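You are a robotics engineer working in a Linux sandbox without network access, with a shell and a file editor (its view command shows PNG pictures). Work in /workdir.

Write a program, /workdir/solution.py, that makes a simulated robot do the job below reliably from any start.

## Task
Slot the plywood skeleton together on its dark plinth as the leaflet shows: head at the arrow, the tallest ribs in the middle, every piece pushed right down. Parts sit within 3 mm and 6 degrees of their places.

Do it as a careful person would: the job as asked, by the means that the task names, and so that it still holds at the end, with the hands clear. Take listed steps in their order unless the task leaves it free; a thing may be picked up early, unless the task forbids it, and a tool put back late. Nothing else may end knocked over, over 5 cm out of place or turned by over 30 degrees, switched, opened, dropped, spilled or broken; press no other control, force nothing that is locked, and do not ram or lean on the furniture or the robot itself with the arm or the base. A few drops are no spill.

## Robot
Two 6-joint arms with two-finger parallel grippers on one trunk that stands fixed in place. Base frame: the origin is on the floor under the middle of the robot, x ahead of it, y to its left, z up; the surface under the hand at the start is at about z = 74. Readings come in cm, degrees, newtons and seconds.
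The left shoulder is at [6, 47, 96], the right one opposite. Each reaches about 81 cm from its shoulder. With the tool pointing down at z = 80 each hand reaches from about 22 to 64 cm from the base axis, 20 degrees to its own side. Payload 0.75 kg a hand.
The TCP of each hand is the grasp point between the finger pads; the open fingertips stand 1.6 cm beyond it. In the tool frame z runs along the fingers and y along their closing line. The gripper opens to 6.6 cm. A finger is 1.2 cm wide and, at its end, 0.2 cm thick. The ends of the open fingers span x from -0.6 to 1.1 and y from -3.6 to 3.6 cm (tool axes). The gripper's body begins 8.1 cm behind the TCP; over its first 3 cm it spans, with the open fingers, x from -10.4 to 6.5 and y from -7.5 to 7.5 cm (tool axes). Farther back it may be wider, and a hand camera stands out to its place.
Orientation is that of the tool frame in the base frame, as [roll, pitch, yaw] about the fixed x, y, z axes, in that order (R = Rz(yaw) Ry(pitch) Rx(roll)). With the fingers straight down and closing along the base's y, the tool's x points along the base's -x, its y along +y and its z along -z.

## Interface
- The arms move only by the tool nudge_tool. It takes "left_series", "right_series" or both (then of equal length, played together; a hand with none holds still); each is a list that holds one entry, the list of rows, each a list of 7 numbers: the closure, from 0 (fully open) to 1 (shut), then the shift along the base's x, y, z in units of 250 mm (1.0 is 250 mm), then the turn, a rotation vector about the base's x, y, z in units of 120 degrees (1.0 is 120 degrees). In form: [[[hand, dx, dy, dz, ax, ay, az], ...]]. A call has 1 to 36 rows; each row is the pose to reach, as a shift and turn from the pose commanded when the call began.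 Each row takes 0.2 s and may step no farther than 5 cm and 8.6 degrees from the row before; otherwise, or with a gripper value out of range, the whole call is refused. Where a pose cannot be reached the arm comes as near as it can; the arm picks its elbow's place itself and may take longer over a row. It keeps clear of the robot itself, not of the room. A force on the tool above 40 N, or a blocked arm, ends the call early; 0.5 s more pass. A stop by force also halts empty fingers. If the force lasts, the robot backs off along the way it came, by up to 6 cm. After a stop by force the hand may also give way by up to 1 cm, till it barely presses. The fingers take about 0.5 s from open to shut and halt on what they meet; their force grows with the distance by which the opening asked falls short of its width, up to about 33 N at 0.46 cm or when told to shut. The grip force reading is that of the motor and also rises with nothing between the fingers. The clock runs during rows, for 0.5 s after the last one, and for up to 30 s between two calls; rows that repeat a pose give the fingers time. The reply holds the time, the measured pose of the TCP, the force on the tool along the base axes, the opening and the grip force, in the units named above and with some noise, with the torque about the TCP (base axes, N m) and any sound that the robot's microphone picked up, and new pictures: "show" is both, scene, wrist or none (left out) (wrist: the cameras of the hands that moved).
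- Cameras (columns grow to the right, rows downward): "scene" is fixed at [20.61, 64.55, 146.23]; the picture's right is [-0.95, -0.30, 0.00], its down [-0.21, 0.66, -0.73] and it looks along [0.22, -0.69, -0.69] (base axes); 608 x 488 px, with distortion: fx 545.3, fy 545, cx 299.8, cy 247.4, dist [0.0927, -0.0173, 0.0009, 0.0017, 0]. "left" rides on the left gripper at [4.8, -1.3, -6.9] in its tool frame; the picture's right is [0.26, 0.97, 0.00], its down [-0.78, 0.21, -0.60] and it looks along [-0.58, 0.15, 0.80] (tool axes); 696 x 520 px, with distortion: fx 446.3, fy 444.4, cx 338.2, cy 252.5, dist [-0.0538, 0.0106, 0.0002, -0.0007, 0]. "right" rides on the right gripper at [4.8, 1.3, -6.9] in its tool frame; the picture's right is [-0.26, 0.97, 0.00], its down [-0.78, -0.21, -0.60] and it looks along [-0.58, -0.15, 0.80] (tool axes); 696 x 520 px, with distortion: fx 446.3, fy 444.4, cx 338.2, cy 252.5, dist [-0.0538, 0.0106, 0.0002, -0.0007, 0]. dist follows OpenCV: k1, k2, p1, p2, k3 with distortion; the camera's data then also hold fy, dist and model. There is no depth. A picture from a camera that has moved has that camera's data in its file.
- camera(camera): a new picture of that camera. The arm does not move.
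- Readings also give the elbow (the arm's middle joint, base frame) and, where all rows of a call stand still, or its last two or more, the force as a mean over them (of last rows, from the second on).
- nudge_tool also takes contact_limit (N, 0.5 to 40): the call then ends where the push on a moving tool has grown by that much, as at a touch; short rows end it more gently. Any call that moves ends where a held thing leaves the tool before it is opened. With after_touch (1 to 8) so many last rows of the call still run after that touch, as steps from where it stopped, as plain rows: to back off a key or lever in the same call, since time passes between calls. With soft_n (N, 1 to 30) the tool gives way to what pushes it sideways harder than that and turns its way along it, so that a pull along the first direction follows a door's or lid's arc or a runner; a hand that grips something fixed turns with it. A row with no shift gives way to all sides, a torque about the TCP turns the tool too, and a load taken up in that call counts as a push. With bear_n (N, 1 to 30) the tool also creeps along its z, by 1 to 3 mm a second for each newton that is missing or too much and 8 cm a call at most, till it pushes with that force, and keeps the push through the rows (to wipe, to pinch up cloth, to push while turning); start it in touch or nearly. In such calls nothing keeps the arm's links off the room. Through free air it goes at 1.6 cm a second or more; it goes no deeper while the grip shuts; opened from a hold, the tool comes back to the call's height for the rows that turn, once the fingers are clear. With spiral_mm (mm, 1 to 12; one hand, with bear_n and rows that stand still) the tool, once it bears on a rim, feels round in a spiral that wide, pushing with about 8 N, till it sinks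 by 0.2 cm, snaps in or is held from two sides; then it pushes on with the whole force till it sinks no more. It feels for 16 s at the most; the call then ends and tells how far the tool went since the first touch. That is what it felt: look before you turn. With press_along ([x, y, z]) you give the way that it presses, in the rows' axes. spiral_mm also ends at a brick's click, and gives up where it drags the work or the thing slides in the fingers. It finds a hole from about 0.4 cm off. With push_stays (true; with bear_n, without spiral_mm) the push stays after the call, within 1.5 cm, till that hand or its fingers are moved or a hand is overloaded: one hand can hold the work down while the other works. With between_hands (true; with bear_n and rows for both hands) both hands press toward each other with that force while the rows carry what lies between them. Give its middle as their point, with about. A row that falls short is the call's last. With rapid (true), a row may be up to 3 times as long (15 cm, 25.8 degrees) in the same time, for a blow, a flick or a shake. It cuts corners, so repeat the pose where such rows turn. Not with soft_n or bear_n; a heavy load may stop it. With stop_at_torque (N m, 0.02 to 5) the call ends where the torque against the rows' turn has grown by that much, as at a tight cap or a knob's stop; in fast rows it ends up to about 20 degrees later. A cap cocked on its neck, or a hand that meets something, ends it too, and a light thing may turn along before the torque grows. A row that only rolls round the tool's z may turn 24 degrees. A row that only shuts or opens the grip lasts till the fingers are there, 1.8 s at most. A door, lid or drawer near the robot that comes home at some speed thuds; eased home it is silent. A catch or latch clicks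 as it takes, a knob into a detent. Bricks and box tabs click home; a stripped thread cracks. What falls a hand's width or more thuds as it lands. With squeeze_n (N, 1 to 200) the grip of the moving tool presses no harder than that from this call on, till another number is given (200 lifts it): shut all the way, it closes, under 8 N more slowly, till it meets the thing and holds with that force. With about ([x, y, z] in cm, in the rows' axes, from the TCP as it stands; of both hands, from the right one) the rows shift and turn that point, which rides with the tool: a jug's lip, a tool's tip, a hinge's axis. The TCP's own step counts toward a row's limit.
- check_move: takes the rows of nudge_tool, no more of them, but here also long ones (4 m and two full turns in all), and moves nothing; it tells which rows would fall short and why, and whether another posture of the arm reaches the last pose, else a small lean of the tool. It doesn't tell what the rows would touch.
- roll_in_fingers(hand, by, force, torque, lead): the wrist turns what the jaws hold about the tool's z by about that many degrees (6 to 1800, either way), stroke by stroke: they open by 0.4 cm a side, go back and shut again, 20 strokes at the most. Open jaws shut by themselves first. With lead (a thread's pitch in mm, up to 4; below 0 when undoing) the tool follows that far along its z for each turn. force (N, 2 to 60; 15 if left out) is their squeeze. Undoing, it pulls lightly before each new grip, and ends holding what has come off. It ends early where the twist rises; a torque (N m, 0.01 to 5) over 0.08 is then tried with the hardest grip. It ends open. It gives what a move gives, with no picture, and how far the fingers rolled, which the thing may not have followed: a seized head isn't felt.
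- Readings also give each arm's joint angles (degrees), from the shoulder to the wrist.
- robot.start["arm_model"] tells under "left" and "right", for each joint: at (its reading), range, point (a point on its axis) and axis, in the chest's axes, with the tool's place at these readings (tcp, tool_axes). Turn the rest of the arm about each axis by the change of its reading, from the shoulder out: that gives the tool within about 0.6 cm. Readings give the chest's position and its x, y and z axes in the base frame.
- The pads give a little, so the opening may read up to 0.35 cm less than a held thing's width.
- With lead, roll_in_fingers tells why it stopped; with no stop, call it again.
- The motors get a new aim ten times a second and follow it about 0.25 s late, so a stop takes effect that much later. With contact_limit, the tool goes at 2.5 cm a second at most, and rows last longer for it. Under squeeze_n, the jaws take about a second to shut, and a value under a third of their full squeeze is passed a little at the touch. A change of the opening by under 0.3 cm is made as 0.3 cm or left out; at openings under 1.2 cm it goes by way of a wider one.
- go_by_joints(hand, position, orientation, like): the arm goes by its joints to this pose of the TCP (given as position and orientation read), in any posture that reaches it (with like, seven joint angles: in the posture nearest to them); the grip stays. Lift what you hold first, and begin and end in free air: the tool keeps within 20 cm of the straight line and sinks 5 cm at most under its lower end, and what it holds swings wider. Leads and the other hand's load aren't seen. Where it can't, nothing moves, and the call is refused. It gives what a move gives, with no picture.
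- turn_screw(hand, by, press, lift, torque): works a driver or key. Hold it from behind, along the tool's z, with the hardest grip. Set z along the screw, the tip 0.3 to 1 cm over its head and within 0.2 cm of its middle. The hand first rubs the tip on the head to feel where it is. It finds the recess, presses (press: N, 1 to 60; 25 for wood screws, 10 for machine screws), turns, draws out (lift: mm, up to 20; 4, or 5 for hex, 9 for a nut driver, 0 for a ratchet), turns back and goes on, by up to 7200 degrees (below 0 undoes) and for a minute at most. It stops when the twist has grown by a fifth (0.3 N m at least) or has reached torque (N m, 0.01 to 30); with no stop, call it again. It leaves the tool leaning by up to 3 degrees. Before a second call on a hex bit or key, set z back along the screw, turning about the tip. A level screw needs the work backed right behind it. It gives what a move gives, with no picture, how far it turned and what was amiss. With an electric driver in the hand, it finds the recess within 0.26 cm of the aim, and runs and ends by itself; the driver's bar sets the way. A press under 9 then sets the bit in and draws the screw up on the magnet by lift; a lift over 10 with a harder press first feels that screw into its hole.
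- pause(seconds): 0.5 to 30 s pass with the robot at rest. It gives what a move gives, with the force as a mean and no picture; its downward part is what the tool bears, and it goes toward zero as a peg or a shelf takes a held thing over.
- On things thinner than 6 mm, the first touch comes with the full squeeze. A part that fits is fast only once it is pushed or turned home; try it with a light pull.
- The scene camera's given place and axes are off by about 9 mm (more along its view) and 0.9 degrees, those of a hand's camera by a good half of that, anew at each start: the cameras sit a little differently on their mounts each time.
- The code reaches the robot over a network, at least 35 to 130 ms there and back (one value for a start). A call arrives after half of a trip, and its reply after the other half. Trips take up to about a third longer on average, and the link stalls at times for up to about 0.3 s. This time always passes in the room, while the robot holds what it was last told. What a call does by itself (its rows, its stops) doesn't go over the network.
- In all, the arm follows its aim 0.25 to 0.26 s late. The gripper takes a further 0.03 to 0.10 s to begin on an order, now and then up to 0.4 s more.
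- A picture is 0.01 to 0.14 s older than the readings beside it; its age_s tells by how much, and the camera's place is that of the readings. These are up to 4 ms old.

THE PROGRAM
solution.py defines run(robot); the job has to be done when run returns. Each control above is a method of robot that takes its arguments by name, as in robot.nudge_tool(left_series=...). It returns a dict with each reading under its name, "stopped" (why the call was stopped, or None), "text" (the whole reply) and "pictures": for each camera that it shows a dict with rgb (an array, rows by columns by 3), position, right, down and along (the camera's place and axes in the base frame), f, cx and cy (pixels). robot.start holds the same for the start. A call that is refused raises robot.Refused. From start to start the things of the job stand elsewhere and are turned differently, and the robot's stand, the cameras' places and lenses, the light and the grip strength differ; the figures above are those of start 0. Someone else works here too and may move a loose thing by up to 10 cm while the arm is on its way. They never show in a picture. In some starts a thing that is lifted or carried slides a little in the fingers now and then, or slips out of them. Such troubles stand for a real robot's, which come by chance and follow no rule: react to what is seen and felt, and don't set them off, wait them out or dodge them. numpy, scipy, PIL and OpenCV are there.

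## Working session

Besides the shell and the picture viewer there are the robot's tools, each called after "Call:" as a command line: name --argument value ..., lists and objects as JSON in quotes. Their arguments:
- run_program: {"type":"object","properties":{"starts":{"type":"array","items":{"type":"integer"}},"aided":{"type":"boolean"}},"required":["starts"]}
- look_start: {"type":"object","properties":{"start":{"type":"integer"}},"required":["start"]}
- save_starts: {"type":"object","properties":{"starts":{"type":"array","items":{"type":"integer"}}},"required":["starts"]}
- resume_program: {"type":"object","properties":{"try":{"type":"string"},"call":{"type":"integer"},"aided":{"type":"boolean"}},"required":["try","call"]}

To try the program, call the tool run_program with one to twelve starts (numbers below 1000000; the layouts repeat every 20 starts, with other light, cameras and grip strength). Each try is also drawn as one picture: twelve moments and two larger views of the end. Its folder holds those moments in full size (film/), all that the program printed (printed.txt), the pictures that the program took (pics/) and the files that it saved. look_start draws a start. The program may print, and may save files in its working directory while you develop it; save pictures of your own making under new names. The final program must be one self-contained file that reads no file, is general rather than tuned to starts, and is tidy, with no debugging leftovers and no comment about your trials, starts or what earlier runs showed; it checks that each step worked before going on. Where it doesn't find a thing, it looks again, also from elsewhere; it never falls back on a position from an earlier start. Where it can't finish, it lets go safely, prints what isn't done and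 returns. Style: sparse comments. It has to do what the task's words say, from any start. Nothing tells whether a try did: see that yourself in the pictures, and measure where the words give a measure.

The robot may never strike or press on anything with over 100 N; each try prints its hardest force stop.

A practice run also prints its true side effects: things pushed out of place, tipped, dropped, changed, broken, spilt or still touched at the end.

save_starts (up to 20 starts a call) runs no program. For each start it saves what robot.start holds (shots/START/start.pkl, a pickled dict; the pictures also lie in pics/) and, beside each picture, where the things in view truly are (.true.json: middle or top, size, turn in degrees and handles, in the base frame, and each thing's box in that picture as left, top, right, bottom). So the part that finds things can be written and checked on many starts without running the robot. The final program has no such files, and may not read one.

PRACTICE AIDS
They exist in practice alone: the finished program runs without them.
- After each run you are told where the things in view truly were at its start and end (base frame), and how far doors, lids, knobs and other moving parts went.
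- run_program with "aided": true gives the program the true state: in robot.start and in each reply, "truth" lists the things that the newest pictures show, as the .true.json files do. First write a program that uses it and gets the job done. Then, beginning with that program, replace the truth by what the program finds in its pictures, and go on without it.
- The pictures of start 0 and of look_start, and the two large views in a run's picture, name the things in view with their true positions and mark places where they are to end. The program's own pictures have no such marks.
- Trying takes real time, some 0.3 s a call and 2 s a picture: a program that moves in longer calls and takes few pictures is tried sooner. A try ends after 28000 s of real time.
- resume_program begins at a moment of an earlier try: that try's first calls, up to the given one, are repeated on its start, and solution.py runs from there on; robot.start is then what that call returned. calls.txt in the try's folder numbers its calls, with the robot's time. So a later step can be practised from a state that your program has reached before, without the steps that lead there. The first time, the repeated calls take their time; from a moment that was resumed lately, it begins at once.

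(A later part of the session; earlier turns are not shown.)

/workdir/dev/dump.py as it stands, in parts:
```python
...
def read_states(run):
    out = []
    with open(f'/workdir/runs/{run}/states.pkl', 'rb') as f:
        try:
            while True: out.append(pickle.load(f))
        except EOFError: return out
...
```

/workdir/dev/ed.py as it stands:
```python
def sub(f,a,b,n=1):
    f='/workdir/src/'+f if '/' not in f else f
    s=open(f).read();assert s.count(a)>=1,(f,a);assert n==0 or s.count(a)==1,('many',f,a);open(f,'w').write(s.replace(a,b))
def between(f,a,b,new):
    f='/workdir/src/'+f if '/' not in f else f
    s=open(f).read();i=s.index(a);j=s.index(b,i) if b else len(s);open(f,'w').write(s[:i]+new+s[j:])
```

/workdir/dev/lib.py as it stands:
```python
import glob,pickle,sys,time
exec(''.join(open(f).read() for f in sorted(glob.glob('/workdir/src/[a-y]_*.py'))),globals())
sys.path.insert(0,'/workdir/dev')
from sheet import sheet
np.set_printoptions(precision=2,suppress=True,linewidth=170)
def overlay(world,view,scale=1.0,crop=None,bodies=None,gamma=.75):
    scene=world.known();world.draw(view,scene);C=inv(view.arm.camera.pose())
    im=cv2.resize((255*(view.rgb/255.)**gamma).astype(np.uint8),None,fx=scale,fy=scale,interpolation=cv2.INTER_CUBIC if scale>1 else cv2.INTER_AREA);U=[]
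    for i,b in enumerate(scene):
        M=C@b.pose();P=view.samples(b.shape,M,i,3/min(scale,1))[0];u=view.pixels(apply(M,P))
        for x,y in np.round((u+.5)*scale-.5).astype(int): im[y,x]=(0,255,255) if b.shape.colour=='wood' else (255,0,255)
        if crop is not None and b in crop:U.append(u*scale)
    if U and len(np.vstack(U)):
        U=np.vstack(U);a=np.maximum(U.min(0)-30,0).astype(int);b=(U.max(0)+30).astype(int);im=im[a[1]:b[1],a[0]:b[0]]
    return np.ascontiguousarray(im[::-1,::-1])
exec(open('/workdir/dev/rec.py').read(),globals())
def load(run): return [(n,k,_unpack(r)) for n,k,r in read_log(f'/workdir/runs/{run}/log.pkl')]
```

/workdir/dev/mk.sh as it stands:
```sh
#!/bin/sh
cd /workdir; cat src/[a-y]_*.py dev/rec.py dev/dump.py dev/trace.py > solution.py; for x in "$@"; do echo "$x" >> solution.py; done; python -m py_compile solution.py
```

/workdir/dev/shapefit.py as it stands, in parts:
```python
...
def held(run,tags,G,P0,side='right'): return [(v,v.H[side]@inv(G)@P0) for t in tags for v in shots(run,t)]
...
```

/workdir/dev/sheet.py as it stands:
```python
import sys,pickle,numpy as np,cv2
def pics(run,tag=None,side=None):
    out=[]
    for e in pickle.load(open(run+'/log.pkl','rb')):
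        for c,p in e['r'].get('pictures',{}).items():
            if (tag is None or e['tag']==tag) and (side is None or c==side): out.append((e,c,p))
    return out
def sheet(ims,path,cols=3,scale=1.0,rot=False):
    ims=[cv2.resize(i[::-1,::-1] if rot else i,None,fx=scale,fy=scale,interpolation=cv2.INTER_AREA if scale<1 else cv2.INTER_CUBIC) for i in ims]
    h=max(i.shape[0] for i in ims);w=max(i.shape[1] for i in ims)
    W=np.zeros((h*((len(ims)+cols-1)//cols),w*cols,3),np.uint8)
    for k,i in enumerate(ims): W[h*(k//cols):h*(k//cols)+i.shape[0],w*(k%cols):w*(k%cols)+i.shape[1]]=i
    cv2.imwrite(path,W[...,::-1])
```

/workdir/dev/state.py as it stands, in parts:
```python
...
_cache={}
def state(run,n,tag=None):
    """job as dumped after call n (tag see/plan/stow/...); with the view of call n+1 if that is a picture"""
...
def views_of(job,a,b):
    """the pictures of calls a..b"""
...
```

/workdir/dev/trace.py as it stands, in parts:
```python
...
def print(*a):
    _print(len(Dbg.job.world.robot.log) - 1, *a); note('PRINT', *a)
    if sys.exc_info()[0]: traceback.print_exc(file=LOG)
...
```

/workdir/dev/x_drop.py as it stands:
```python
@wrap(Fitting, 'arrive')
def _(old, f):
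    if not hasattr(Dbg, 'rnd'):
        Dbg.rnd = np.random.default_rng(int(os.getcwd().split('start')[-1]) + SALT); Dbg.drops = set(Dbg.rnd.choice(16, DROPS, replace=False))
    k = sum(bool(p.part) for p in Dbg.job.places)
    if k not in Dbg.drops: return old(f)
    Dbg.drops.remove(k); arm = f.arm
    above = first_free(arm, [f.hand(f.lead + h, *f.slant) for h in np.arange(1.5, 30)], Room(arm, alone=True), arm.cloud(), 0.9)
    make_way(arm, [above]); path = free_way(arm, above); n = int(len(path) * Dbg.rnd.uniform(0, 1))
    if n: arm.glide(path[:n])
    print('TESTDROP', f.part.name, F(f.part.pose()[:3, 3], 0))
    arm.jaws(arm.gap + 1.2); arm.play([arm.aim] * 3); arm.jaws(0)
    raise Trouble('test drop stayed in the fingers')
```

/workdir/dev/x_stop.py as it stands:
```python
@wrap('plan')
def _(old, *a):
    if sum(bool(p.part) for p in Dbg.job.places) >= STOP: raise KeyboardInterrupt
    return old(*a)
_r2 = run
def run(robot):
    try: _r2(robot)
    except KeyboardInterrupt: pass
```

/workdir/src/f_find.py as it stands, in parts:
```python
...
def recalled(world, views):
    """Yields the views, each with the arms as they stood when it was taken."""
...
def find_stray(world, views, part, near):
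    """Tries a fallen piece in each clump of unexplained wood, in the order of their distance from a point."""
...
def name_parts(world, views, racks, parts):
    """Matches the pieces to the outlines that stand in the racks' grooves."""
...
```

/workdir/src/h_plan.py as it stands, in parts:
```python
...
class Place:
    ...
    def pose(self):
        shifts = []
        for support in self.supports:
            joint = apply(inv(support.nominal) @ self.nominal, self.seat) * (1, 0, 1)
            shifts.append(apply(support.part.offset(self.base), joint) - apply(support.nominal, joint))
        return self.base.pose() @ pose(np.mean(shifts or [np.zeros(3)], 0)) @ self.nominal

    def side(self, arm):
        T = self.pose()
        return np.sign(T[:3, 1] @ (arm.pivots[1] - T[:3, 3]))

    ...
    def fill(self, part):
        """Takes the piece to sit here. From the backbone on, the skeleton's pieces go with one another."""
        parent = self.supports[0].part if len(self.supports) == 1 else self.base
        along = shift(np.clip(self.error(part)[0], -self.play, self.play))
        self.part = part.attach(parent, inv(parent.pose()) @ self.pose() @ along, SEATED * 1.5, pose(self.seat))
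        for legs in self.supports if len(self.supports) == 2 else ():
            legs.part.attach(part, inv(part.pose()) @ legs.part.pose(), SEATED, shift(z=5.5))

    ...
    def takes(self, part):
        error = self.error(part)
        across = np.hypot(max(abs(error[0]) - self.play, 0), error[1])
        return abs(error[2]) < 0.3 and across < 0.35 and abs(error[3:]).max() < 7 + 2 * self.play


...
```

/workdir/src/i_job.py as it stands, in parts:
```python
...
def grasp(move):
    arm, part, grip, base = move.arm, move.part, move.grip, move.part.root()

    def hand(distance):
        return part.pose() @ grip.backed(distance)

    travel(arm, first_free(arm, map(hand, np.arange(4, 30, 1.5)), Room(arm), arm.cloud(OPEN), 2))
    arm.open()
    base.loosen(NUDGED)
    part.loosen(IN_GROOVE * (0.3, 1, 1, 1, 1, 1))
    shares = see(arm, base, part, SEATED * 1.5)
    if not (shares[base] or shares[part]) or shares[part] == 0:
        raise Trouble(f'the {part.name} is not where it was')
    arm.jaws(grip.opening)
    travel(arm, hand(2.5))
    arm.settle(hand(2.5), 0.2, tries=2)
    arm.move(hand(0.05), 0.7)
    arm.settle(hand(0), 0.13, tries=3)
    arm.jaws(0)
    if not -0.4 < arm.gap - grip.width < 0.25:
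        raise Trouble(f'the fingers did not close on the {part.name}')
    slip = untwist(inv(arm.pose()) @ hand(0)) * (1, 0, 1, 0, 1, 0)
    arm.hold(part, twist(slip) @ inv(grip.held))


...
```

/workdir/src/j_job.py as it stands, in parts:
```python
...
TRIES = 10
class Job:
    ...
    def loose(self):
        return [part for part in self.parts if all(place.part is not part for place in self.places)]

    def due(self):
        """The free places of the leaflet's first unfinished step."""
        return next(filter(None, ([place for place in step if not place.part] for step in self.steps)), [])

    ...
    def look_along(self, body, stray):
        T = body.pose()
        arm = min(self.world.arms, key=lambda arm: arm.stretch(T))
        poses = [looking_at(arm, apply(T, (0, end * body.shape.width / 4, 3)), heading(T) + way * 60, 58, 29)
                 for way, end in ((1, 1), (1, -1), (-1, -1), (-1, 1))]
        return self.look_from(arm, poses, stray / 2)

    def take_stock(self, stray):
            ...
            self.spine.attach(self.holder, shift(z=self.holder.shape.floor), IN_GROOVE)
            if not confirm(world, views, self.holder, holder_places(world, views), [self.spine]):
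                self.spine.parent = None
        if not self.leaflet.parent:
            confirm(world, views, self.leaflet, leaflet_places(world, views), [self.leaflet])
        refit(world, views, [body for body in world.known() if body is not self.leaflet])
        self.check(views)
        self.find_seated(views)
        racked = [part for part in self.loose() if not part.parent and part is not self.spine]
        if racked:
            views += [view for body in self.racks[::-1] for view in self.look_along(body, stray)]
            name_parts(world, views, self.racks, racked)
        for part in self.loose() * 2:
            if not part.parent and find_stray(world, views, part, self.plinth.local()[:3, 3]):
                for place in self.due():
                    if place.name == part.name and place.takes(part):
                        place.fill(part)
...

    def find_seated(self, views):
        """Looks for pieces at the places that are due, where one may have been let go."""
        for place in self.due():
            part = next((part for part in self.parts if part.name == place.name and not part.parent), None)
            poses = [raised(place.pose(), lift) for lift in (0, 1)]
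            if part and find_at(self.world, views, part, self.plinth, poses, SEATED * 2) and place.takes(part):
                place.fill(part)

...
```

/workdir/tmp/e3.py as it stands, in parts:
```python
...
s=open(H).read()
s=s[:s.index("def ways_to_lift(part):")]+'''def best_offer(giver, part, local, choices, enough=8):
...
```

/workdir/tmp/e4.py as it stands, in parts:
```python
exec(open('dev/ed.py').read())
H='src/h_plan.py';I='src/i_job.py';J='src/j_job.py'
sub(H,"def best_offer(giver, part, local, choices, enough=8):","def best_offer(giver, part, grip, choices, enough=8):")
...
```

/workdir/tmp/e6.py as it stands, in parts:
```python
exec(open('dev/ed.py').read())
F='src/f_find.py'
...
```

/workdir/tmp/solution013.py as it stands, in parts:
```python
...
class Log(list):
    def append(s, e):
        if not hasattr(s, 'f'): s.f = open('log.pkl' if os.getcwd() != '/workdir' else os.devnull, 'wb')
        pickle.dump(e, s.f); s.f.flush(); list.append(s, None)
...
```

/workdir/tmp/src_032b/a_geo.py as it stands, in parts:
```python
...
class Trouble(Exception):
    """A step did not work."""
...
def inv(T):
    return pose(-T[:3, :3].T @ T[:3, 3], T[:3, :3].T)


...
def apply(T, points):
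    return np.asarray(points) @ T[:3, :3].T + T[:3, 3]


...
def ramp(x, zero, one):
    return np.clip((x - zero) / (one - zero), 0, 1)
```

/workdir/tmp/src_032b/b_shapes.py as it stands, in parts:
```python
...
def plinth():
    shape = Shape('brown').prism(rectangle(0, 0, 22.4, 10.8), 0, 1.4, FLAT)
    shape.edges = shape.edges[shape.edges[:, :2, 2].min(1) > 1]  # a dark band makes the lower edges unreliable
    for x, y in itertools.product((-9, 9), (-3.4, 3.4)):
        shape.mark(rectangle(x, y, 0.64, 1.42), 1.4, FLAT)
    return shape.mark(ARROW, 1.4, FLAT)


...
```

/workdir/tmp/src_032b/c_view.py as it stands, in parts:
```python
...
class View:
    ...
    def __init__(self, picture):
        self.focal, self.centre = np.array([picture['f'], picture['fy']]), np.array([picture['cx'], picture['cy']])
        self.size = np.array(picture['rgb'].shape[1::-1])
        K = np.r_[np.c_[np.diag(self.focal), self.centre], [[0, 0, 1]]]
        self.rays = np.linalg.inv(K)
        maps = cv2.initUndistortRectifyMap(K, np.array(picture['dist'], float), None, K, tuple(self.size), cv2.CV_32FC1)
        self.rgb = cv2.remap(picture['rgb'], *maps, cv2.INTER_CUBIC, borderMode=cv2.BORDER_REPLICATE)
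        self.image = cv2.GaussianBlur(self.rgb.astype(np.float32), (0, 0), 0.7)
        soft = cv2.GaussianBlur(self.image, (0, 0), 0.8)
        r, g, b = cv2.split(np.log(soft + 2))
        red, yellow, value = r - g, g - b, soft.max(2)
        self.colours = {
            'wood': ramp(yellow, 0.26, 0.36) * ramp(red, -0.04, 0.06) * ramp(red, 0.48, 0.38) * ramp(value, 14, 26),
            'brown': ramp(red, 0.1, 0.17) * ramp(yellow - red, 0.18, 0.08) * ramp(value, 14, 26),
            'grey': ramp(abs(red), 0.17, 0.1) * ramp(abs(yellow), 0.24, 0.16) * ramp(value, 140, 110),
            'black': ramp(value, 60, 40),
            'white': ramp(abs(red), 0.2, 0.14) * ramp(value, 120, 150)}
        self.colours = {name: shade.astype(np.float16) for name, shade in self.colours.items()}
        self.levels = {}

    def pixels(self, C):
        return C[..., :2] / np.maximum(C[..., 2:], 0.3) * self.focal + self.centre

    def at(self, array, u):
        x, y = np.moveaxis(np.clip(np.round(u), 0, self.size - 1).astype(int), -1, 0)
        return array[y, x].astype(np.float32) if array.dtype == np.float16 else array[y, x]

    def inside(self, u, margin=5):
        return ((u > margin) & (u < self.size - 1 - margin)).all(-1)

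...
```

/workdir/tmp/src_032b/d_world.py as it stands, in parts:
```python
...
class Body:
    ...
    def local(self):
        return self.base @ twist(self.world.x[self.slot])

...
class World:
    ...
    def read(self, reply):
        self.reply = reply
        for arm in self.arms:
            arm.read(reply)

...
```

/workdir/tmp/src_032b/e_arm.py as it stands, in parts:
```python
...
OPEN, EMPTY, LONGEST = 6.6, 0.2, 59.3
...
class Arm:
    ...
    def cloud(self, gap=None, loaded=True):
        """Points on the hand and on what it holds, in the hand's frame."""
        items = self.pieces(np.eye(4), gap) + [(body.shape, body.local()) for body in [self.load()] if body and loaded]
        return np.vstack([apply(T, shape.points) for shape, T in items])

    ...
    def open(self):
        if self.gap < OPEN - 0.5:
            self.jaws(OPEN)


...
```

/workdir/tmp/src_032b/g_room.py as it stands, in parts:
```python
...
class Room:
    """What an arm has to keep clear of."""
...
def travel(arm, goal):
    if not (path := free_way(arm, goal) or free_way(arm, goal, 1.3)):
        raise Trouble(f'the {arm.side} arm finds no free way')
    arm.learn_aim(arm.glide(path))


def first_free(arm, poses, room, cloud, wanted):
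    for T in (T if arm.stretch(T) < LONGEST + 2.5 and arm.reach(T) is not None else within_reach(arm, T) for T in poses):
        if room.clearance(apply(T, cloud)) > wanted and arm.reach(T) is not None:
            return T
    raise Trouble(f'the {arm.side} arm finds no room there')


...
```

```bash
cd /workdir; for s in 1 2 3 4 6 7; do echo == $s; grep -E "TESTDROP|find_stray|find_at|HANDOVER|took|PRINT Tr" runs/035_start$s/trace.txt | cut -c1-130 | uniq -f2 | head -24; done
```

```text
== 1
213 424s PRINT TESTDROP tall rib 43 -6 85
216 427s PRINT Trouble: the tall rib slipped out of the fingers.
255 516s  find_at tall rib True
255 516s  find_stray tall rib True 34.47 -6.22 77.41 n -0.05 1.00 0.00 up -0.96 -0.05 -0.26
262 558s HANDOVER
272 584s  took tall rib L w1.4(0.0,7.1)t30 c1.0 gap 1.29 0.3 0.0 1.0 |-0.0 0.2 -0.0
301 640s PRINT TESTDROP short rib 29 -27 85
304 643s PRINT Trouble: the short rib slipped out of the fingers.
344 733s  find_stray short rib False 
344 733s PRINT Trouble: the short rib was not found.
380 842s  find_stray short rib False 
380 842s PRINT Trouble: the short rib was not found.
416 955s  find_stray short rib False 
416 955s PRINT Trouble: the short rib was not found.
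454 1070s  find_stray short rib False 
454 1070s PRINT Trouble: the short rib was not found.
490 1180s  find_stray short rib False 
490 1180s PRINT Trouble: the short rib was not found.
== 2
74 190s PRINT TESTDROP pair of legs 37 -6 78
77 194s PRINT Trouble: the pair of legs slipped out of the fingers.
182 425s PRINT TESTDROP tallest rib 48 -11 86
185 428s PRINT Trouble: the tallest rib slipped out of the fingers.
225 519s  find_at tallest rib True
225 519s  find_stray tallest rib True 33.24 -11.86 76.37 n -0.07 1.00 0.00 up -0.88 -0.06 -0.47
233 562s HANDOVER
243 588s  took tallest rib L w1.4(0.0,8.9)t45 c2.0 gap 1.26 0.9 0.0 0.7 |0.0 0.1 -0.0
505 983s PRINT TESTDROP tail bone 50 -19 83
508 987s PRINT Trouble: the tail bone slipped out of the fingers.
549 1075s  find_at tail bone True
549 1075s  find_stray tail bone True 49.90 -18.73 75.87 n -0.04 1.00 -0.00 up 0.00 0.00 1.00
== 3
73 195s PRINT TESTDROP pair of legs 35 -3 79
76 198s PRINT Trouble: the pair of legs slipped out of the fingers.
118 292s  find_at pair of legs True
118 292s  find_stray pair of legs True 34.72 -6.10 75.44 n -0.12 -0.25 0.96 up -0.19 -0.94 -0.27
129 343s HANDOVER
140 369s  took pair of legs L w0.6(0.0,4.2)t25 c0.8 gap 0.50 2.0 0.0 1.1 |0.0 0.5 -0.0
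187 438s PRINT TESTDROP backbone 58 9 79
190 442s PRINT Trouble: the backbone slipped out of the fingers.
231 535s  find_at backbone True
231 535s  find_stray backbone True 55.68 8.53 76.78 n -0.01 -0.00 1.00 up -1.00 -0.01 -0.01
241 581s HANDOVER
252 631s  took backbone R w0.6(2.0,2.0)t25 c0.8 gap 0.52 1.8 0.0 0.7 |0.0 -0.0 0.0
525 1046s PRINT TESTDROP tail bone 28 -13 83
528 1049s PRINT Trouble: the tail bone slipped out of the fingers.
570 1137s  find_at tail bone True
570 1137s  find_stray tail bone True 27.87 -12.86 77.48 n 0.00 -1.00 -0.00 up -0.00 -0.00 1.00
== 4
321 597s PRINT TESTDROP shortest rib 35 37 79
324 600s PRINT Trouble: the shortest rib slipped out of the fingers.
363 687s  find_at shortest rib True
363 687s  find_stray shortest rib True 34.35 39.46 77.36 n 0.02 0.68 -0.73 up 0.03 0.73 0.68
363 687s  find_stray tail bone False 
363 687s PRINT Trouble: the tail bone was not found.
401 803s  find_at shortest rib True
401 803s  find_stray shortest rib True 34.35 39.47 77.31 n -0.02 -0.68 0.73 up 0.03 0.73 0.68
401 803s  find_stray tail bone False 
401 803s PRINT Trouble: the tail bone was not found.
439 919s  find_at shortest rib True
439 919s  find_stray shortest rib True 34.35 39.47 77.29 n 0.02 0.68 -0.73 up 0.03 0.73 0.68
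439 919s  find_stray tail bone False 
439 919s PRINT Trouble: the tail bone was not found.
477 1036s  find_at shortest rib True
477 1036s  find_stray shortest rib True 34.34 39.50 77.29 n -0.02 -0.68 0.73 up 0.03 0.73 0.68
477 1036s  find_at tail bone True
477 1036s  find_stray tail bone True 34.73 41.15 76.51 n 0.03 0.99 -0.16 up 0.01 0.16 0.99
486 1085s HANDOVER
491 1104s PRINT Trouble: the shortest rib is not where it was.
    Dbg.move = None; note('HANDOVER'); m = old(giver, choices); note(' took', show(m), 'gap %.2f' % m.arm.gap, E6(untwist(m.part.l
722 1505s PRINT TESTDROP skull half 43 29 88
725 1508s PRINT Trouble: the skull half slipped out of the fingers.
765 1601s  find_at skull half True
== 6
248 469s PRINT TESTDROP tall rib 35 -24 95
251 472s PRINT Trouble: the tall rib slipped out of the fingers.
292 562s  find_stray tall rib False 
292 562s PRINT Trouble: the tall rib was not found.
330 675s  find_stray tall rib False 
330 675s PRINT Trouble: the tall rib was not found.
368 785s  find_stray tall rib False 
368 785s PRINT Trouble: the tall rib was not found.
404 892s  find_stray tall rib False 
404 892s PRINT Trouble: the tall rib was not found.
442 1006s  find_stray tall rib False 
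442 1006s PRINT Trouble: the tall rib was not found.
480 1116s  find_stray tall rib False 
480 1116s PRINT Trouble: the tall rib was not found.
== 7
291 575s PRINT TESTDROP shortest rib 28 30 82
294 578s PRINT Trouble: the shortest rib slipped out of the fingers.
336 671s  find_at shortest rib True
336 671s  find_stray shortest rib True 19.14 29.69 76.42 n -0.02 1.00 -0.00 up -0.64 -0.02 -0.77
344 719s HANDOVER
354 751s  took shortest rib R w0.6(1.5,3.6)t25 c2.6 gap 0.53 1.3 0.0 0.0 |0.0 0.2 -0.0
392 815s PRINT TESTDROP shortest rib 28 15 85
395 819s PRINT Trouble: the shortest rib slipped out of the fingers.
437 912s  find_at shortest rib True
437 912s  find_stray shortest rib True 19.99 15.05 76.44 n 0.12 0.99 0.00 up -0.57 0.07 -0.82
445 961s HANDOVER
457 1001s  took shortest rib R w0.6(1.5,3.6)t0 c3.4 gap 0.53 0.4 0.0 -0.3 |0.0 0.2 0.0
622 1272s PRINT TESTDROP neck crosspiece 44 19 90
625 1275s PRINT Trouble: the neck crosspiece slipped out of the fingers.
649 1321s  find_at neck crosspiece True
```

```bash
cd /workdir; (V=1 python dev/strays.py 035_start1:305  > tmp/k1.txt 2>&1 & V=1 python dev/strays.py 035_start6:252 > tmp/k2.txt 2>&1; wait); cat tmp/k1.txt tmp/k2.txt | cut -c1-150 | uniq | grep -v -E "File|sheet|\^|Trace|Value"
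```

```text
   clump 115 [ 24.39 -32.57   1.67] [2.8 2.8 2.8]
   clump 2473 [48.43 46.74  1.5 ] [ 4.4 18.8  5.6]
       [48.03 48.17 75.13] [0.71 0.01 0.7 ] [-0.05 -1.    0.06] [85. 83.]
       [47.76 48.24 75.61] [0.71 0.   0.7 ] [-0.08 -0.99  0.08] [97. 60.]
       [48.38 46.26 75.4 ] [ 0.63 -0.02  0.77] [-0.04 -1.    0.01] [79. 92.]
       [48.67 46.39 75.17] [0.71 0.01 0.71] [ 0.22 -0.95 -0.21] [119.  96.]
       [48.67 46.43 75.14] [0.71 0.01 0.71] [ 0.22 -0.95 -0.21] [101. 115.]
   clump 464 [39.41 46.99 16.26] [5.6 4.  3.2]
   clump 1932 [28.82 49.68  1.29] [ 5.6 12.4  4.4]
   clump 1147 [41.86 53.03 10.84] [ 8.  15.2  6. ]
       [42.46 55.48 84.41] [ 0.14  0.05 -0.99] [0.02 1.   0.06] [5. 2.]
       [42.5  55.9  84.15] [0.01 0.   1.  ] [-0.06  1.   -0.  ] [5. 1.]
       [41.74 48.28 86.21] [0.05 0.29 0.96] [-0.21 -0.93  0.29] [64. 48.]
       [41.72 48.29 86.25] [0.05 0.28 0.96] [-0.21 -0.94  0.28] [57. 52.]
       [42.09 55.19 84.37] [ 0.14 -0.07  0.99] [-0.71 -0.7   0.06] [9. 3.]
       [43.29 57.42 83.54] [0.09 0.31 0.95] [-0.87  0.48 -0.07] [6. 5.]
       [43.13 56.91 83.48] [-0.01 -0.26 -0.97] [-1.   -0.    0.01] [15.  5.]
       [43.14 56.89 83.43] [-0.01 -0.26 -0.97] [-1.    0.    0.01] [18.  4.]
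       [42.48 53.04 84.78] [ 0.14  0.02 -0.99] [ 0.57 -0.82  0.06] [8. 4.]
       [43.1  56.34 83.73] [-0.    0.04  1.  ] [-0.98 -0.18  0.01] [11.  1.]
   clump 81 [54.47 56.8  10.65] [2.4 6.  2. ]
       [55.97 57.31 85.29] [-0.1   0.14  0.99] [-0.59 -0.8   0.05] [5. 6.]
       [54.85 57.82 85.04] [ 0.16 -0.12  0.98] [ 0.94  0.33 -0.11] [1. 1.]
       [56.26 57.34 85.79] [-0.47  0.38  0.8 ] [0.87 0.06 0.49] [9. 9.]
   clump 108 [58.73 58.39  5.07] [2.  3.2 2.4]
       [59.13 58.27 80.4 ] [ 0.76 -0.45 -0.47] [0.61 0.23 0.75] [20. 25.]
   clump 44 [63.12 57.85 13.46] [6.4 4.  2.8]
       [56.11 56.88 86.05] [-0.56  0.28  0.78] [0.83 0.15 0.54] [12. 12.]
035_start1 short rib 17 found False 71.9s
    h=max(i.shape[0] for i in ims);w=max(i.shape[1] for i in ims)
   clump 26 [ 37.45 -48.45  12.09] [1.2 3.2 1.2]
   clump 33 [ 40.05 -49.12  11.77] [1.6 3.6 1.6]
   clump 78 [ 39.34 -52.02  12.11] [3.6 8.8 3.6]
   clump 3862 [53.65 50.23  2.19] [ 5.2 18.   7.2]
       [53.46 50.88 76.18] [ 0.71 -0.01  0.71] [ 0.35 -0.86 -0.36] [84. 66.]
       [53.49 50.9  76.19] [ 0.7  -0.01  0.71] [ 0.35 -0.86 -0.36] [68. 57.]
       [53.99 51.36 75.92] [ 0.43 -0.3   0.85] [-0.04 -0.95 -0.32] [75. 68.]
       [53.99 51.39 75.96] [ 0.43 -0.3   0.85] [-0.04 -0.95 -0.32] [72. 71.]
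       [53.66 54.61 76.44] [ 0.7  -0.    0.71] [ 0.39 -0.84 -0.38] [85. 64.]
       [53.66 54.63 76.5 ] [ 0.7  -0.    0.71] [ 0.38 -0.84 -0.38] [61. 74.]
       [52.26 53.79 76.52] [0.98 0.13 0.17] [ 0.16 -0.98 -0.14] [78. 72.]
       [52.24 53.83 76.55] [0.98 0.13 0.17] [ 0.16 -0.98 -0.14] [79. 75.]
   clump 27 [ 41.5  -59.01   9.35] [2.4 2.  1.2]
   clump 662 [24.77 44.58 15.95] [5.2 6.4 3.6]
   clump 638 [37.54 49.83 14.37] [10.8  9.2  6.4]
   clump 513 [61.62 52.16  7.6 ] [ 5.2 16.8  5.6]
       [62.4  54.85 82.08] [ 0.89 -0.34 -0.29] [-0.37 -0.93 -0.03] [3. 3.]
       [62.87 55.66 81.66] [-0.72  0.24  0.65] [-0.31 -0.95  0.01] [1. 1.]
       [61.45 51.06 83.22] [ 0.98 -0.16 -0.09] [-0.17 -0.99 -0.01] [3. 1.]
035_start6 tall rib 18 found False 65.8s
    h=max(i.shape[0] for i in ims);w=max(i.shape[1] for i in ims)
```

```bash
cd /workdir; cat tmp/sv.py; python tmp/sv.py 035_start6:252:41.8:-15.5:75; cp tmp/b.png tmp/c.png; python tmp/sv.py 035_start1:305:24.2:-32.2:75.7
```

```text
exec(open('/workdir/dev/state.py').read())
ims=[]
for arg in sys.argv[1:]:
    run,n,*p=arg.split(':');n=int(n);p=np.array(p,float)
    S=read_states(run);nm=[s['n'] for s in S if s['tag']=='name' and s['n']>n][0];st=[s['n'] for s in S if s['tag']=='stock' and s['n']<nm][-1]
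    job,_=state(run,nm,'name');w=job.world;views=views_of(job,st+1,nm)
    name_parts(w,views,job.racks,[p for p in job.loose() if not p.parent and p is not job.spine])
    for v in recalled(w,best_views(w,views,SHAPES['short rib'],pose(p),6)):
        im=overlay(w,v);u=v.size-1-v.pixels(apply(inv(v.arm.camera.pose()),p));x,y=np.clip(u-150,0,v.size-300).astype(int);ims.append(im[y:y+300,x:x+300])
    _cache.clear()
sheet(ims,'/workdir/tmp/b.png',6,.85)
```

View /workdir/tmp/c.png

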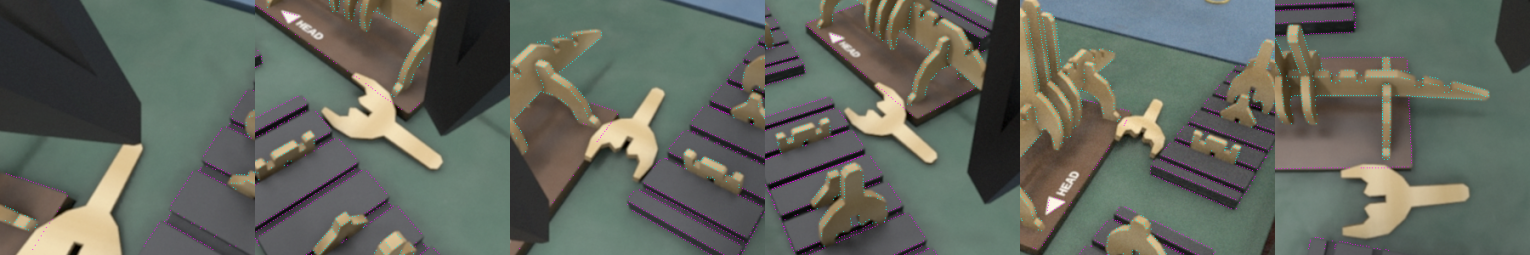

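View /workdir/tmp/b.png

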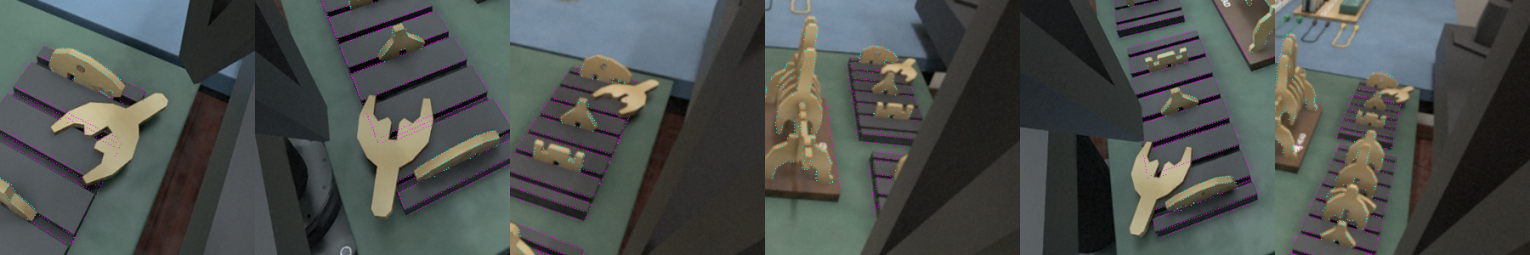

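```bash
cd /workdir; cat > tmp/t3.py <<'EOF'
exec(open('/workdir/dev/state.py').read())
for arg in ['035_start6:252:41.8:-15.5:75.2','035_start1:305:24.6:-31.6:76','033_start83:102:52.8:9.7:74.6','035_start3:77:34.4:-7.5:75.3']:
    run,n,*p=arg.split(':');n=int(n);p=np.array(p,float)
    S=read_states(run);nm=[s['n'] for s in S if s['tag']=='name' and s['n']>n][0];st=[s['n'] for s in S if s['tag']=='stock' and s['n']<nm][-1]
    job,_=state(run,nm,'name');w=job.world;views=views_of(job,st+1,nm);print(run)
    for v in recalled(w,views):
        C=inv(v.arm.camera.pose());u=v.pixels(apply(C,p))
        if v.inside(u) and v.at(v.free,u):
            c=v.at(v.image,u);l=np.log(c+2);s='  %s %s red %.2f yel %.2f wood %.1f'%(v.arm.side[0],c.astype(int),l[0]-l[1],l[1]-l[2],v.at(v.colours['wood'],u))
            u=v.pixels(apply(C@job.plinth.pose(),(-5.9,-4,1.4)))
            if v.inside(u) and v.at(v.free,u): c=v.at(v.image,u);l=np.log(c+2);s+='   arrow %s red %.2f yel %.2f'%(c.astype(int),l[0]-l[1],l[1]-l[2])
            print(s)
    _cache.clear()
EOF
python tmp/t3.py
```

```text
035_start6
  l [227 190 132] red 0.17 yel 0.36 wood 1.0   arrow [254 250 229] red 0.02 yel 0.09
  l [238 201 135] red 0.17 yel 0.39 wood 1.0   arrow [135 113  75] red 0.18 yel 0.40
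  r [184 158 111] red 0.15 yel 0.35 wood 0.8   arrow [223 218 208] red 0.02 yel 0.05
  r [229 200 149] red 0.13 yel 0.29 wood 0.3
  r [226 199 147] red 0.13 yel 0.30 wood 0.4   arrow [246 240 229] red 0.02 yel 0.05
  r [208 180 130] red 0.14 yel 0.32 wood 0.6   arrow [233 230 218] red 0.02 yel 0.05
  r [225 196 145] red 0.14 yel 0.30 wood 0.4   arrow [244 240 227] red 0.02 yel 0.05
  r [221 194 144] red 0.13 yel 0.29 wood 0.3   arrow [239 234 223] red 0.02 yel 0.05
  r [219 190 138] red 0.14 yel 0.32 wood 0.5
  r [217 187 131] red 0.15 yel 0.35 wood 0.9   arrow [248 243 232] red 0.02 yel 0.05
  l [217 182 123] red 0.18 yel 0.38 wood 1.0   arrow [252 244 222] red 0.03 yel 0.09
  l [219 184 123] red 0.17 yel 0.39 wood 1.0   arrow [252 242 223] red 0.04 yel 0.08
035_start1
  l [171 143  96] red 0.18 yel 0.40 wood 1.0   arrow [228 220 199] red 0.03 yel 0.10
  l [182 154 106] red 0.16 yel 0.36 wood 1.0   arrow [125 104  70] red 0.18 yel 0.39
  r [171 157 113] red 0.08 yel 0.32 wood 0.6   arrow [222 234 225] red -0.05 yel 0.04
  r [172 157 112] red 0.09 yel 0.33 wood 0.7   arrow [227 240 231] red -0.05 yel 0.04
  r [152 139  98] red 0.09 yel 0.35 wood 0.9   arrow [223 235 226] red -0.05 yel 0.04
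  r [137 125  89] red 0.09 yel 0.34 wood 0.8   arrow [212 223 214] red -0.05 yel 0.04
  r [150 137  97] red 0.09 yel 0.34 wood 0.8
  l [181 153 104] red 0.17 yel 0.37 wood 1.0   arrow [240 232 211] red 0.03 yel 0.10
  l [180 152 105] red 0.17 yel 0.36 wood 1.0   arrow [232 224 204] red 0.04 yel 0.09
033_start83
  l [224 201 144] red 0.11 yel 0.33 wood 0.7   arrow [202 204 187] red -0.01 yel 0.09
  l [220 196 138] red 0.11 yel 0.35 wood 0.9   arrow [235 240 228] red -0.02 yel 0.05
  l [198 177 122] red 0.11 yel 0.36 wood 1.0
  l [211 186 130] red 0.12 yel 0.35 wood 1.0
  r [217 195 139] red 0.11 yel 0.34 wood 0.8
  r [226 203 142] red 0.11 yel 0.35 wood 0.9
  r [240 216 152] red 0.11 yel 0.35 wood 0.9   arrow [252 253 237] red -0.00 yel 0.06
  r [221 198 140] red 0.11 yel 0.34 wood 0.8   arrow [233 236 220] red -0.01 yel 0.07
  l [226 201 139] red 0.11 yel 0.36 wood 1.0   arrow [241 246 234] red -0.02 yel 0.05
  r [227 203 141] red 0.11 yel 0.36 wood 1.0   arrow [239 243 225] red -0.02 yel 0.08
  r [208 185 128] red 0.12 yel 0.36 wood 1.0   arrow [228 231 216] red -0.01 yel 0.06
035_start3
  l [182 161 115] red 0.12 yel 0.33 wood 0.8   arrow [206 204 192] red 0.01 yel 0.06
  r [214 180 120] red 0.18 yel 0.40 wood 1.0   arrow [245 240 225] red 0.02 yel 0.06
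  r [212 180 125] red 0.16 yel 0.36 wood 1.0   arrow [222 213 201] red 0.04 yel 0.06
  r [219 184 126] red 0.17 yel 0.38 wood 1.0   arrow [248 242 226] red 0.02 yel 0.06
  r [207 175 120] red 0.17 yel 0.37 wood 1.0   arrow [234 228 214] red 0.02 yel 0.06
  r [215 181 119] red 0.17 yel 0.41 wood 1.0
  r [221 185 120] red 0.18 yel 0.42 wood 1.0   arrow [254 248 234] red 0.02 yel 0.06
  l [213 186 128] red 0.13 yel 0.37 wood 1.0   arrow [252 254 253] red -0.01 yel 0.01
  l [208 183 129] red 0.12 yel 0.34 wood 0.8   arrow [246 251 247] red -0.02 yel 0.02
```

```bash
cd /workdir; ls shots | tr '\n' ' '; cat > tmp/t4.py <<'EOF'
exec(open('/workdir/dev/lib.py').read())
ims=[]
for d in sorted(glob.glob('runs/03[0-2]_start*'))[:24]:
    f=sorted(glob.glob(d+'/pics/*left*.png'))
    im=cv2.imread(f[1])[...,::-1];soft=cv2.GaussianBlur(im.astype(np.float32),(0,0),1.06);r,g,b=cv2.split(np.log(soft+2));red,yellow,value=r-g,g-b,soft.max(2)
    c=ramp(red,-.04,.06)*ramp(red,.48,.38)*ramp(value,14,26)
    old=ramp(yellow,.26,.36)*c;new=ramp(yellow+.1*ramp(value,110,160),.26,.36)*c
    o=im.copy();o[new-old>.4]=(255,0,0);ims.append(o[::-1,::-1])
sheet(ims,'/workdir/tmp/a.png',6,.36)
EOF
python tmp/t4.py
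```

```text
0 1 10 11 12 13 14 15 16 17 18 19 2 3 4 5 6 7 8 9 
```

View /workdir/tmp/a.png

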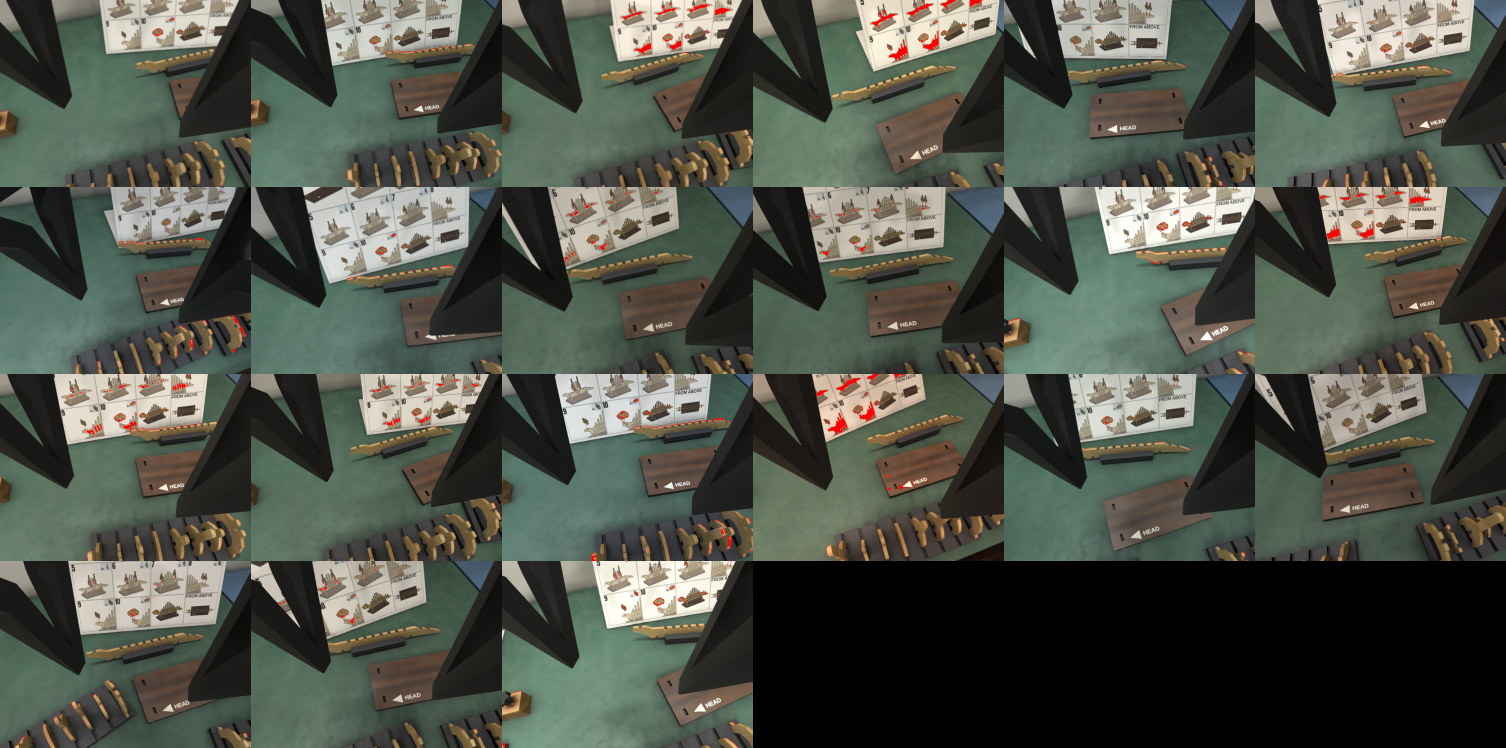

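```bash
cd /workdir; sed -i "s/'wood': ramp(yellow, 0.26, 0.36) \* ramp(red, -0.04, 0.06) \* ramp(red, 0.48, 0.38) \* ramp(value, 14, 26),/'wood': ramp(yellow + 0.08 * glare, 0.26, 0.36) * ramp(red, -0.04, 0.06) * ramp(red, 0.48, 0.38) * lit,/; s/ramp(yellow - red, 0.18, 0.08) \* ramp(value, 14, 26),/ramp(yellow - red, 0.18, 0.08) * lit,/; s/^        red, yellow, value = r - g, g - b, soft.max(2)/&\n        lit, glare = ramp(value, 14, 26), ramp(value, 130, 170)/" src/c_view.py; sed -n 12,24p src/c_view.py; awk '$1>=477 && $1<=530' runs/035_start4/trace.txt | grep -v " mv" | cut -c1-150 | head -40; python dev/cs.py 0.7 3 035_start4 480 487 491
```

```text
        self.rgb = cv2.remap(picture['rgb'], *maps, cv2.INTER_CUBIC, borderMode=cv2.BORDER_REPLICATE)
        self.image = cv2.GaussianBlur(self.rgb.astype(np.float32), (0, 0), 0.7)
        soft = cv2.GaussianBlur(self.image, (0, 0), 0.8)
        r, g, b = cv2.split(np.log(soft + 2))
        red, yellow, value = r - g, g - b, soft.max(2)
        lit, glare = ramp(value, 14, 26), ramp(value, 130, 170)
        self.colours = {
            'wood': ramp(yellow + 0.08 * glare, 0.26, 0.36) * ramp(red, -0.04, 0.06) * ramp(red, 0.48, 0.38) * lit,
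            'brown': ramp(red, 0.1, 0.17) * ramp(yellow - red, 0.18, 0.08) * lit,
            'grey': ramp(abs(red), 0.17, 0.1) * ramp(abs(yellow), 0.24, 0.16) * ramp(value, 140, 110),
            'black': ramp(value, 60, 40),
            'white': ramp(abs(red), 0.2, 0.14) * ramp(value, 120, 150)}
        self.colours = {name: shade.astype(np.float16) for name, shade in self.colours.items()}
477 1036s  names views 17 margin [271 271 442] least [-194  -84  173]
477 1036s  find_at shortest rib True
477 1036s  find_stray shortest rib True 34.34 39.50 77.29 n -0.02 -0.68 0.73 up 0.03 0.73 0.68
477 1036s  find_at tail bone True
477 1036s  find_stray tail bone True 34.73 41.15 76.51 n 0.03 0.99 -0.16 up 0.01 0.16 0.99
477 1036s  racks ['nts+', 's+'] [np.float64(0.9850746268656716), np.float64(1.0)]
477 1036s STOW
477 1036s PICK shortest rib L w5.6(0.0,1.8)t60 c0.7
480 1076s  see l 9
486 1085s  gap 5.50 -0.7 0.0 -0.3 |-0.0 0.1 -0.0
486 1085s HANDOVER
487 1085s  see l 9
491 1104s  see r -
491 1104s PRINT Trouble: the shortest rib is not where it was.
491 1104s STOW
492 1105s PUT rack 0.0 3.6
494 1117s  vantage yaw 97 dip 42 dist 19 of 17
495 1117s  see l 98989 err 3.2 -4.7 37.3 |-10.7 -0.7 -0.1 sd 0.2 0.3 0.1 base 34.30 -7.87 3.9
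496 1117s  see r 899-8 err 3.1 -5.0 37.2 |-10.6 -0.7 -0.0 sd 0.1 0.1 0.1 base 34.37 -7.88 3.9
498 1120s  see l 96899 err -1.4 -4.1 13.5 |-10.4 -0.2 -0.1 sd 0.1 0.1 0.0 base 34.37 -7.89 4.0
499 1120s  see r 79--8 err -1.5 -4.1 13.4 |-10.4 -0.3 -0.1 sd 0.1 0.1 0.1 base 34.38 -7.89 4.0
503 1124s  see l 7-8-8 err -0.0 0.6 8.0 |-19.1 -0.6 -0.1 sd 0.1 0.2 0.1 base 34.38 -7.87 3.9
504 1124s  see r 89--9 err 0.1 0.6 8.3 |-19.1 -0.6 -0.0 sd 0.1 0.2 0.1 base 34.36 -7.88 4.0
506 1129s  see l 8-8-8 err 0.3 -0.3 0.1 |-3.5 -0.4 0.3 sd 0.1 0.2 0.0 base 34.36 -7.85 4.1
507 1129s  see r 79--9 err 0.3 -0.4 -0.2 |-3.3 -0.4 0.4 sd 0.1 0.2 0.1 base 34.40 -7.91 4.0
511 1135s  see r 89--9 err 0.6 -0.5 -0.1 |0.3 0.1 -0.1 sd 0.1 0.2 0.2 base 34.38 -7.92 4.0
511 1135s STOCK
```

View /workdir/tmp/a.png

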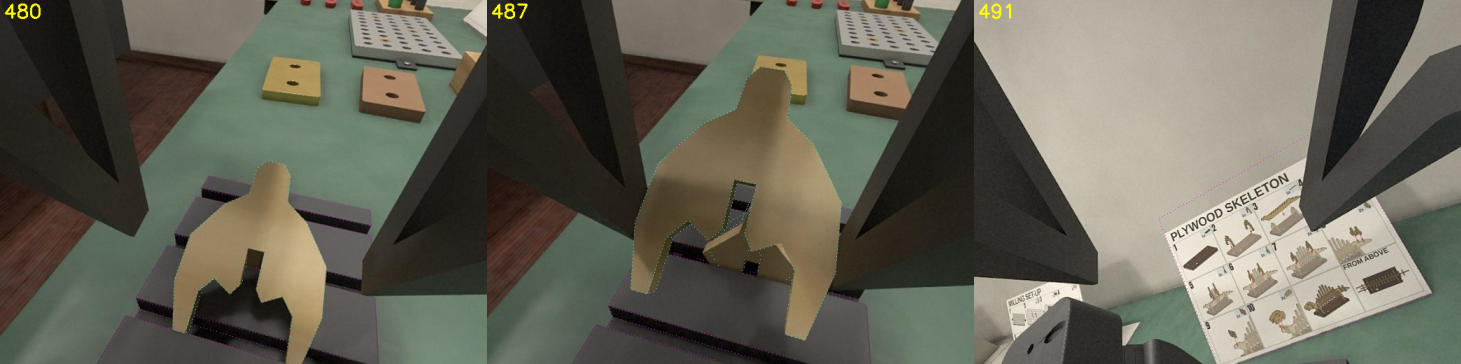

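```bash
cd /workdir; cat > tmp/e7.py <<'EOF'
exec(open('dev/ed.py').read())
I='src/i_job.py';J='src/j_job.py'
sub(I,"""    travel(arm, first_free(arm, map(hand, np.arange(4, 30, 1.5)), Room(arm), arm.cloud(OPEN), 2))
""","""    way = -grip.held[:3, 2] if part.parent in arm.world.arms else grip.away
    looks = [part.pose() @ pose(way * distance) @ grip.local for distance in np.arange(4, 30, 1.5)]
    travel(arm, first_free(arm, looks, Room(arm), arm.cloud(OPEN), 2))
""")
between(J,"        racked = [part for part in self.loose() if not part.parent and part is not self.spine]","    def find_seated(","""        if any(not part.parent for part in self.loose()):
            views += [view for body in self.racks[::-1] for view in self.look_along(body, stray)]
            self.find_loose(views)

    def find_loose(self, views):
        \"\"\"Finds the pieces in the racks and, one at a time, those that have fallen and may hide others.\"\"\"
        def missing():
            return [part for part in self.loose() if not part.parent]

        while missing():
            if racked := [part for part in self.loose() if part.parent in (None, *self.racks) and part is not self.spine]:
                name_parts(self.world, views, self.racks, racked)
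            for part in missing():
                if find_stray(self.world, views, part, self.plinth.local()[:3, 3]):
                    for place in self.due():
                        if place.name == part.name and place.takes(part):
                            place.fill(part)
                    break
            else:
                if missing():
                    raise Trouble(f'the {missing()[0].name} was not found')

""")
EOF
python tmp/e7.py; (python dev/strays.py 035_start1:305 035_start4:325 > tmp/k1.txt 2>&1 & python dev/strays.py 035_start6:252 > tmp/k2.txt 2>&1; wait); cat tmp/k1.txt tmp/k2.txt | cut -c1-150 | uniq | grep -v -E "File|sheet|\^|Trace|Value"
```

```text
035_start1 short rib 17 found True 17.5s
  => [ 24.91 -31.97  75.91] [ 0.   -0.01 -1.  ] [-0.5  -0.87  0.  ] vote [467.  57.]
035_start4 shortest rib 17 found True 14.1s
  => [34.35 39.47 77.36] [ 0.02  0.68 -0.73] [0.03 0.73 0.68] vote [362.  16.]
035_start4 tail bone 17 found False 59.0s
035_start6 tall rib 18 found True 35.4s
  => [ 41.89 -15.7   75.26] [-0.27 -0.13  0.96] [ 0.17 -0.98 -0.08] vote [529.  49.]
```

```bash
cd /workdir
sed -i "s/^    k = sum(bool(p.part) for p in Dbg.job.places)/&/" dev/x_drop.py; dev/mk.sh "SALT=0;DROPS=3;TRIES=7" "$(cat dev/x_drop.py)"; python - <<'EOF'
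import numpy as np
for s in list(range(8,26)): print(s,sorted(np.random.default_rng(s).choice(16,3,replace=False).tolist()))
EOF
```

```text
8 [3, 4, 10]
9 [5, 13, 15]
10 [4, 10, 14]
11 [1, 12, 14]
12 [3, 8, 15]
13 [12, 13, 14]
14 [2, 10, 12]
15 [10, 11, 13]
16 [7, 8, 13]
17 [1, 10, 12]
18 [3, 5, 12]
19 [5, 6, 8]
20 [4, 12, 15]
21 [4, 6, 11]
22 [5, 10, 15]
23 [0, 6, 10]
24 [4, 5, 12]
25 [2, 7, 13]
```

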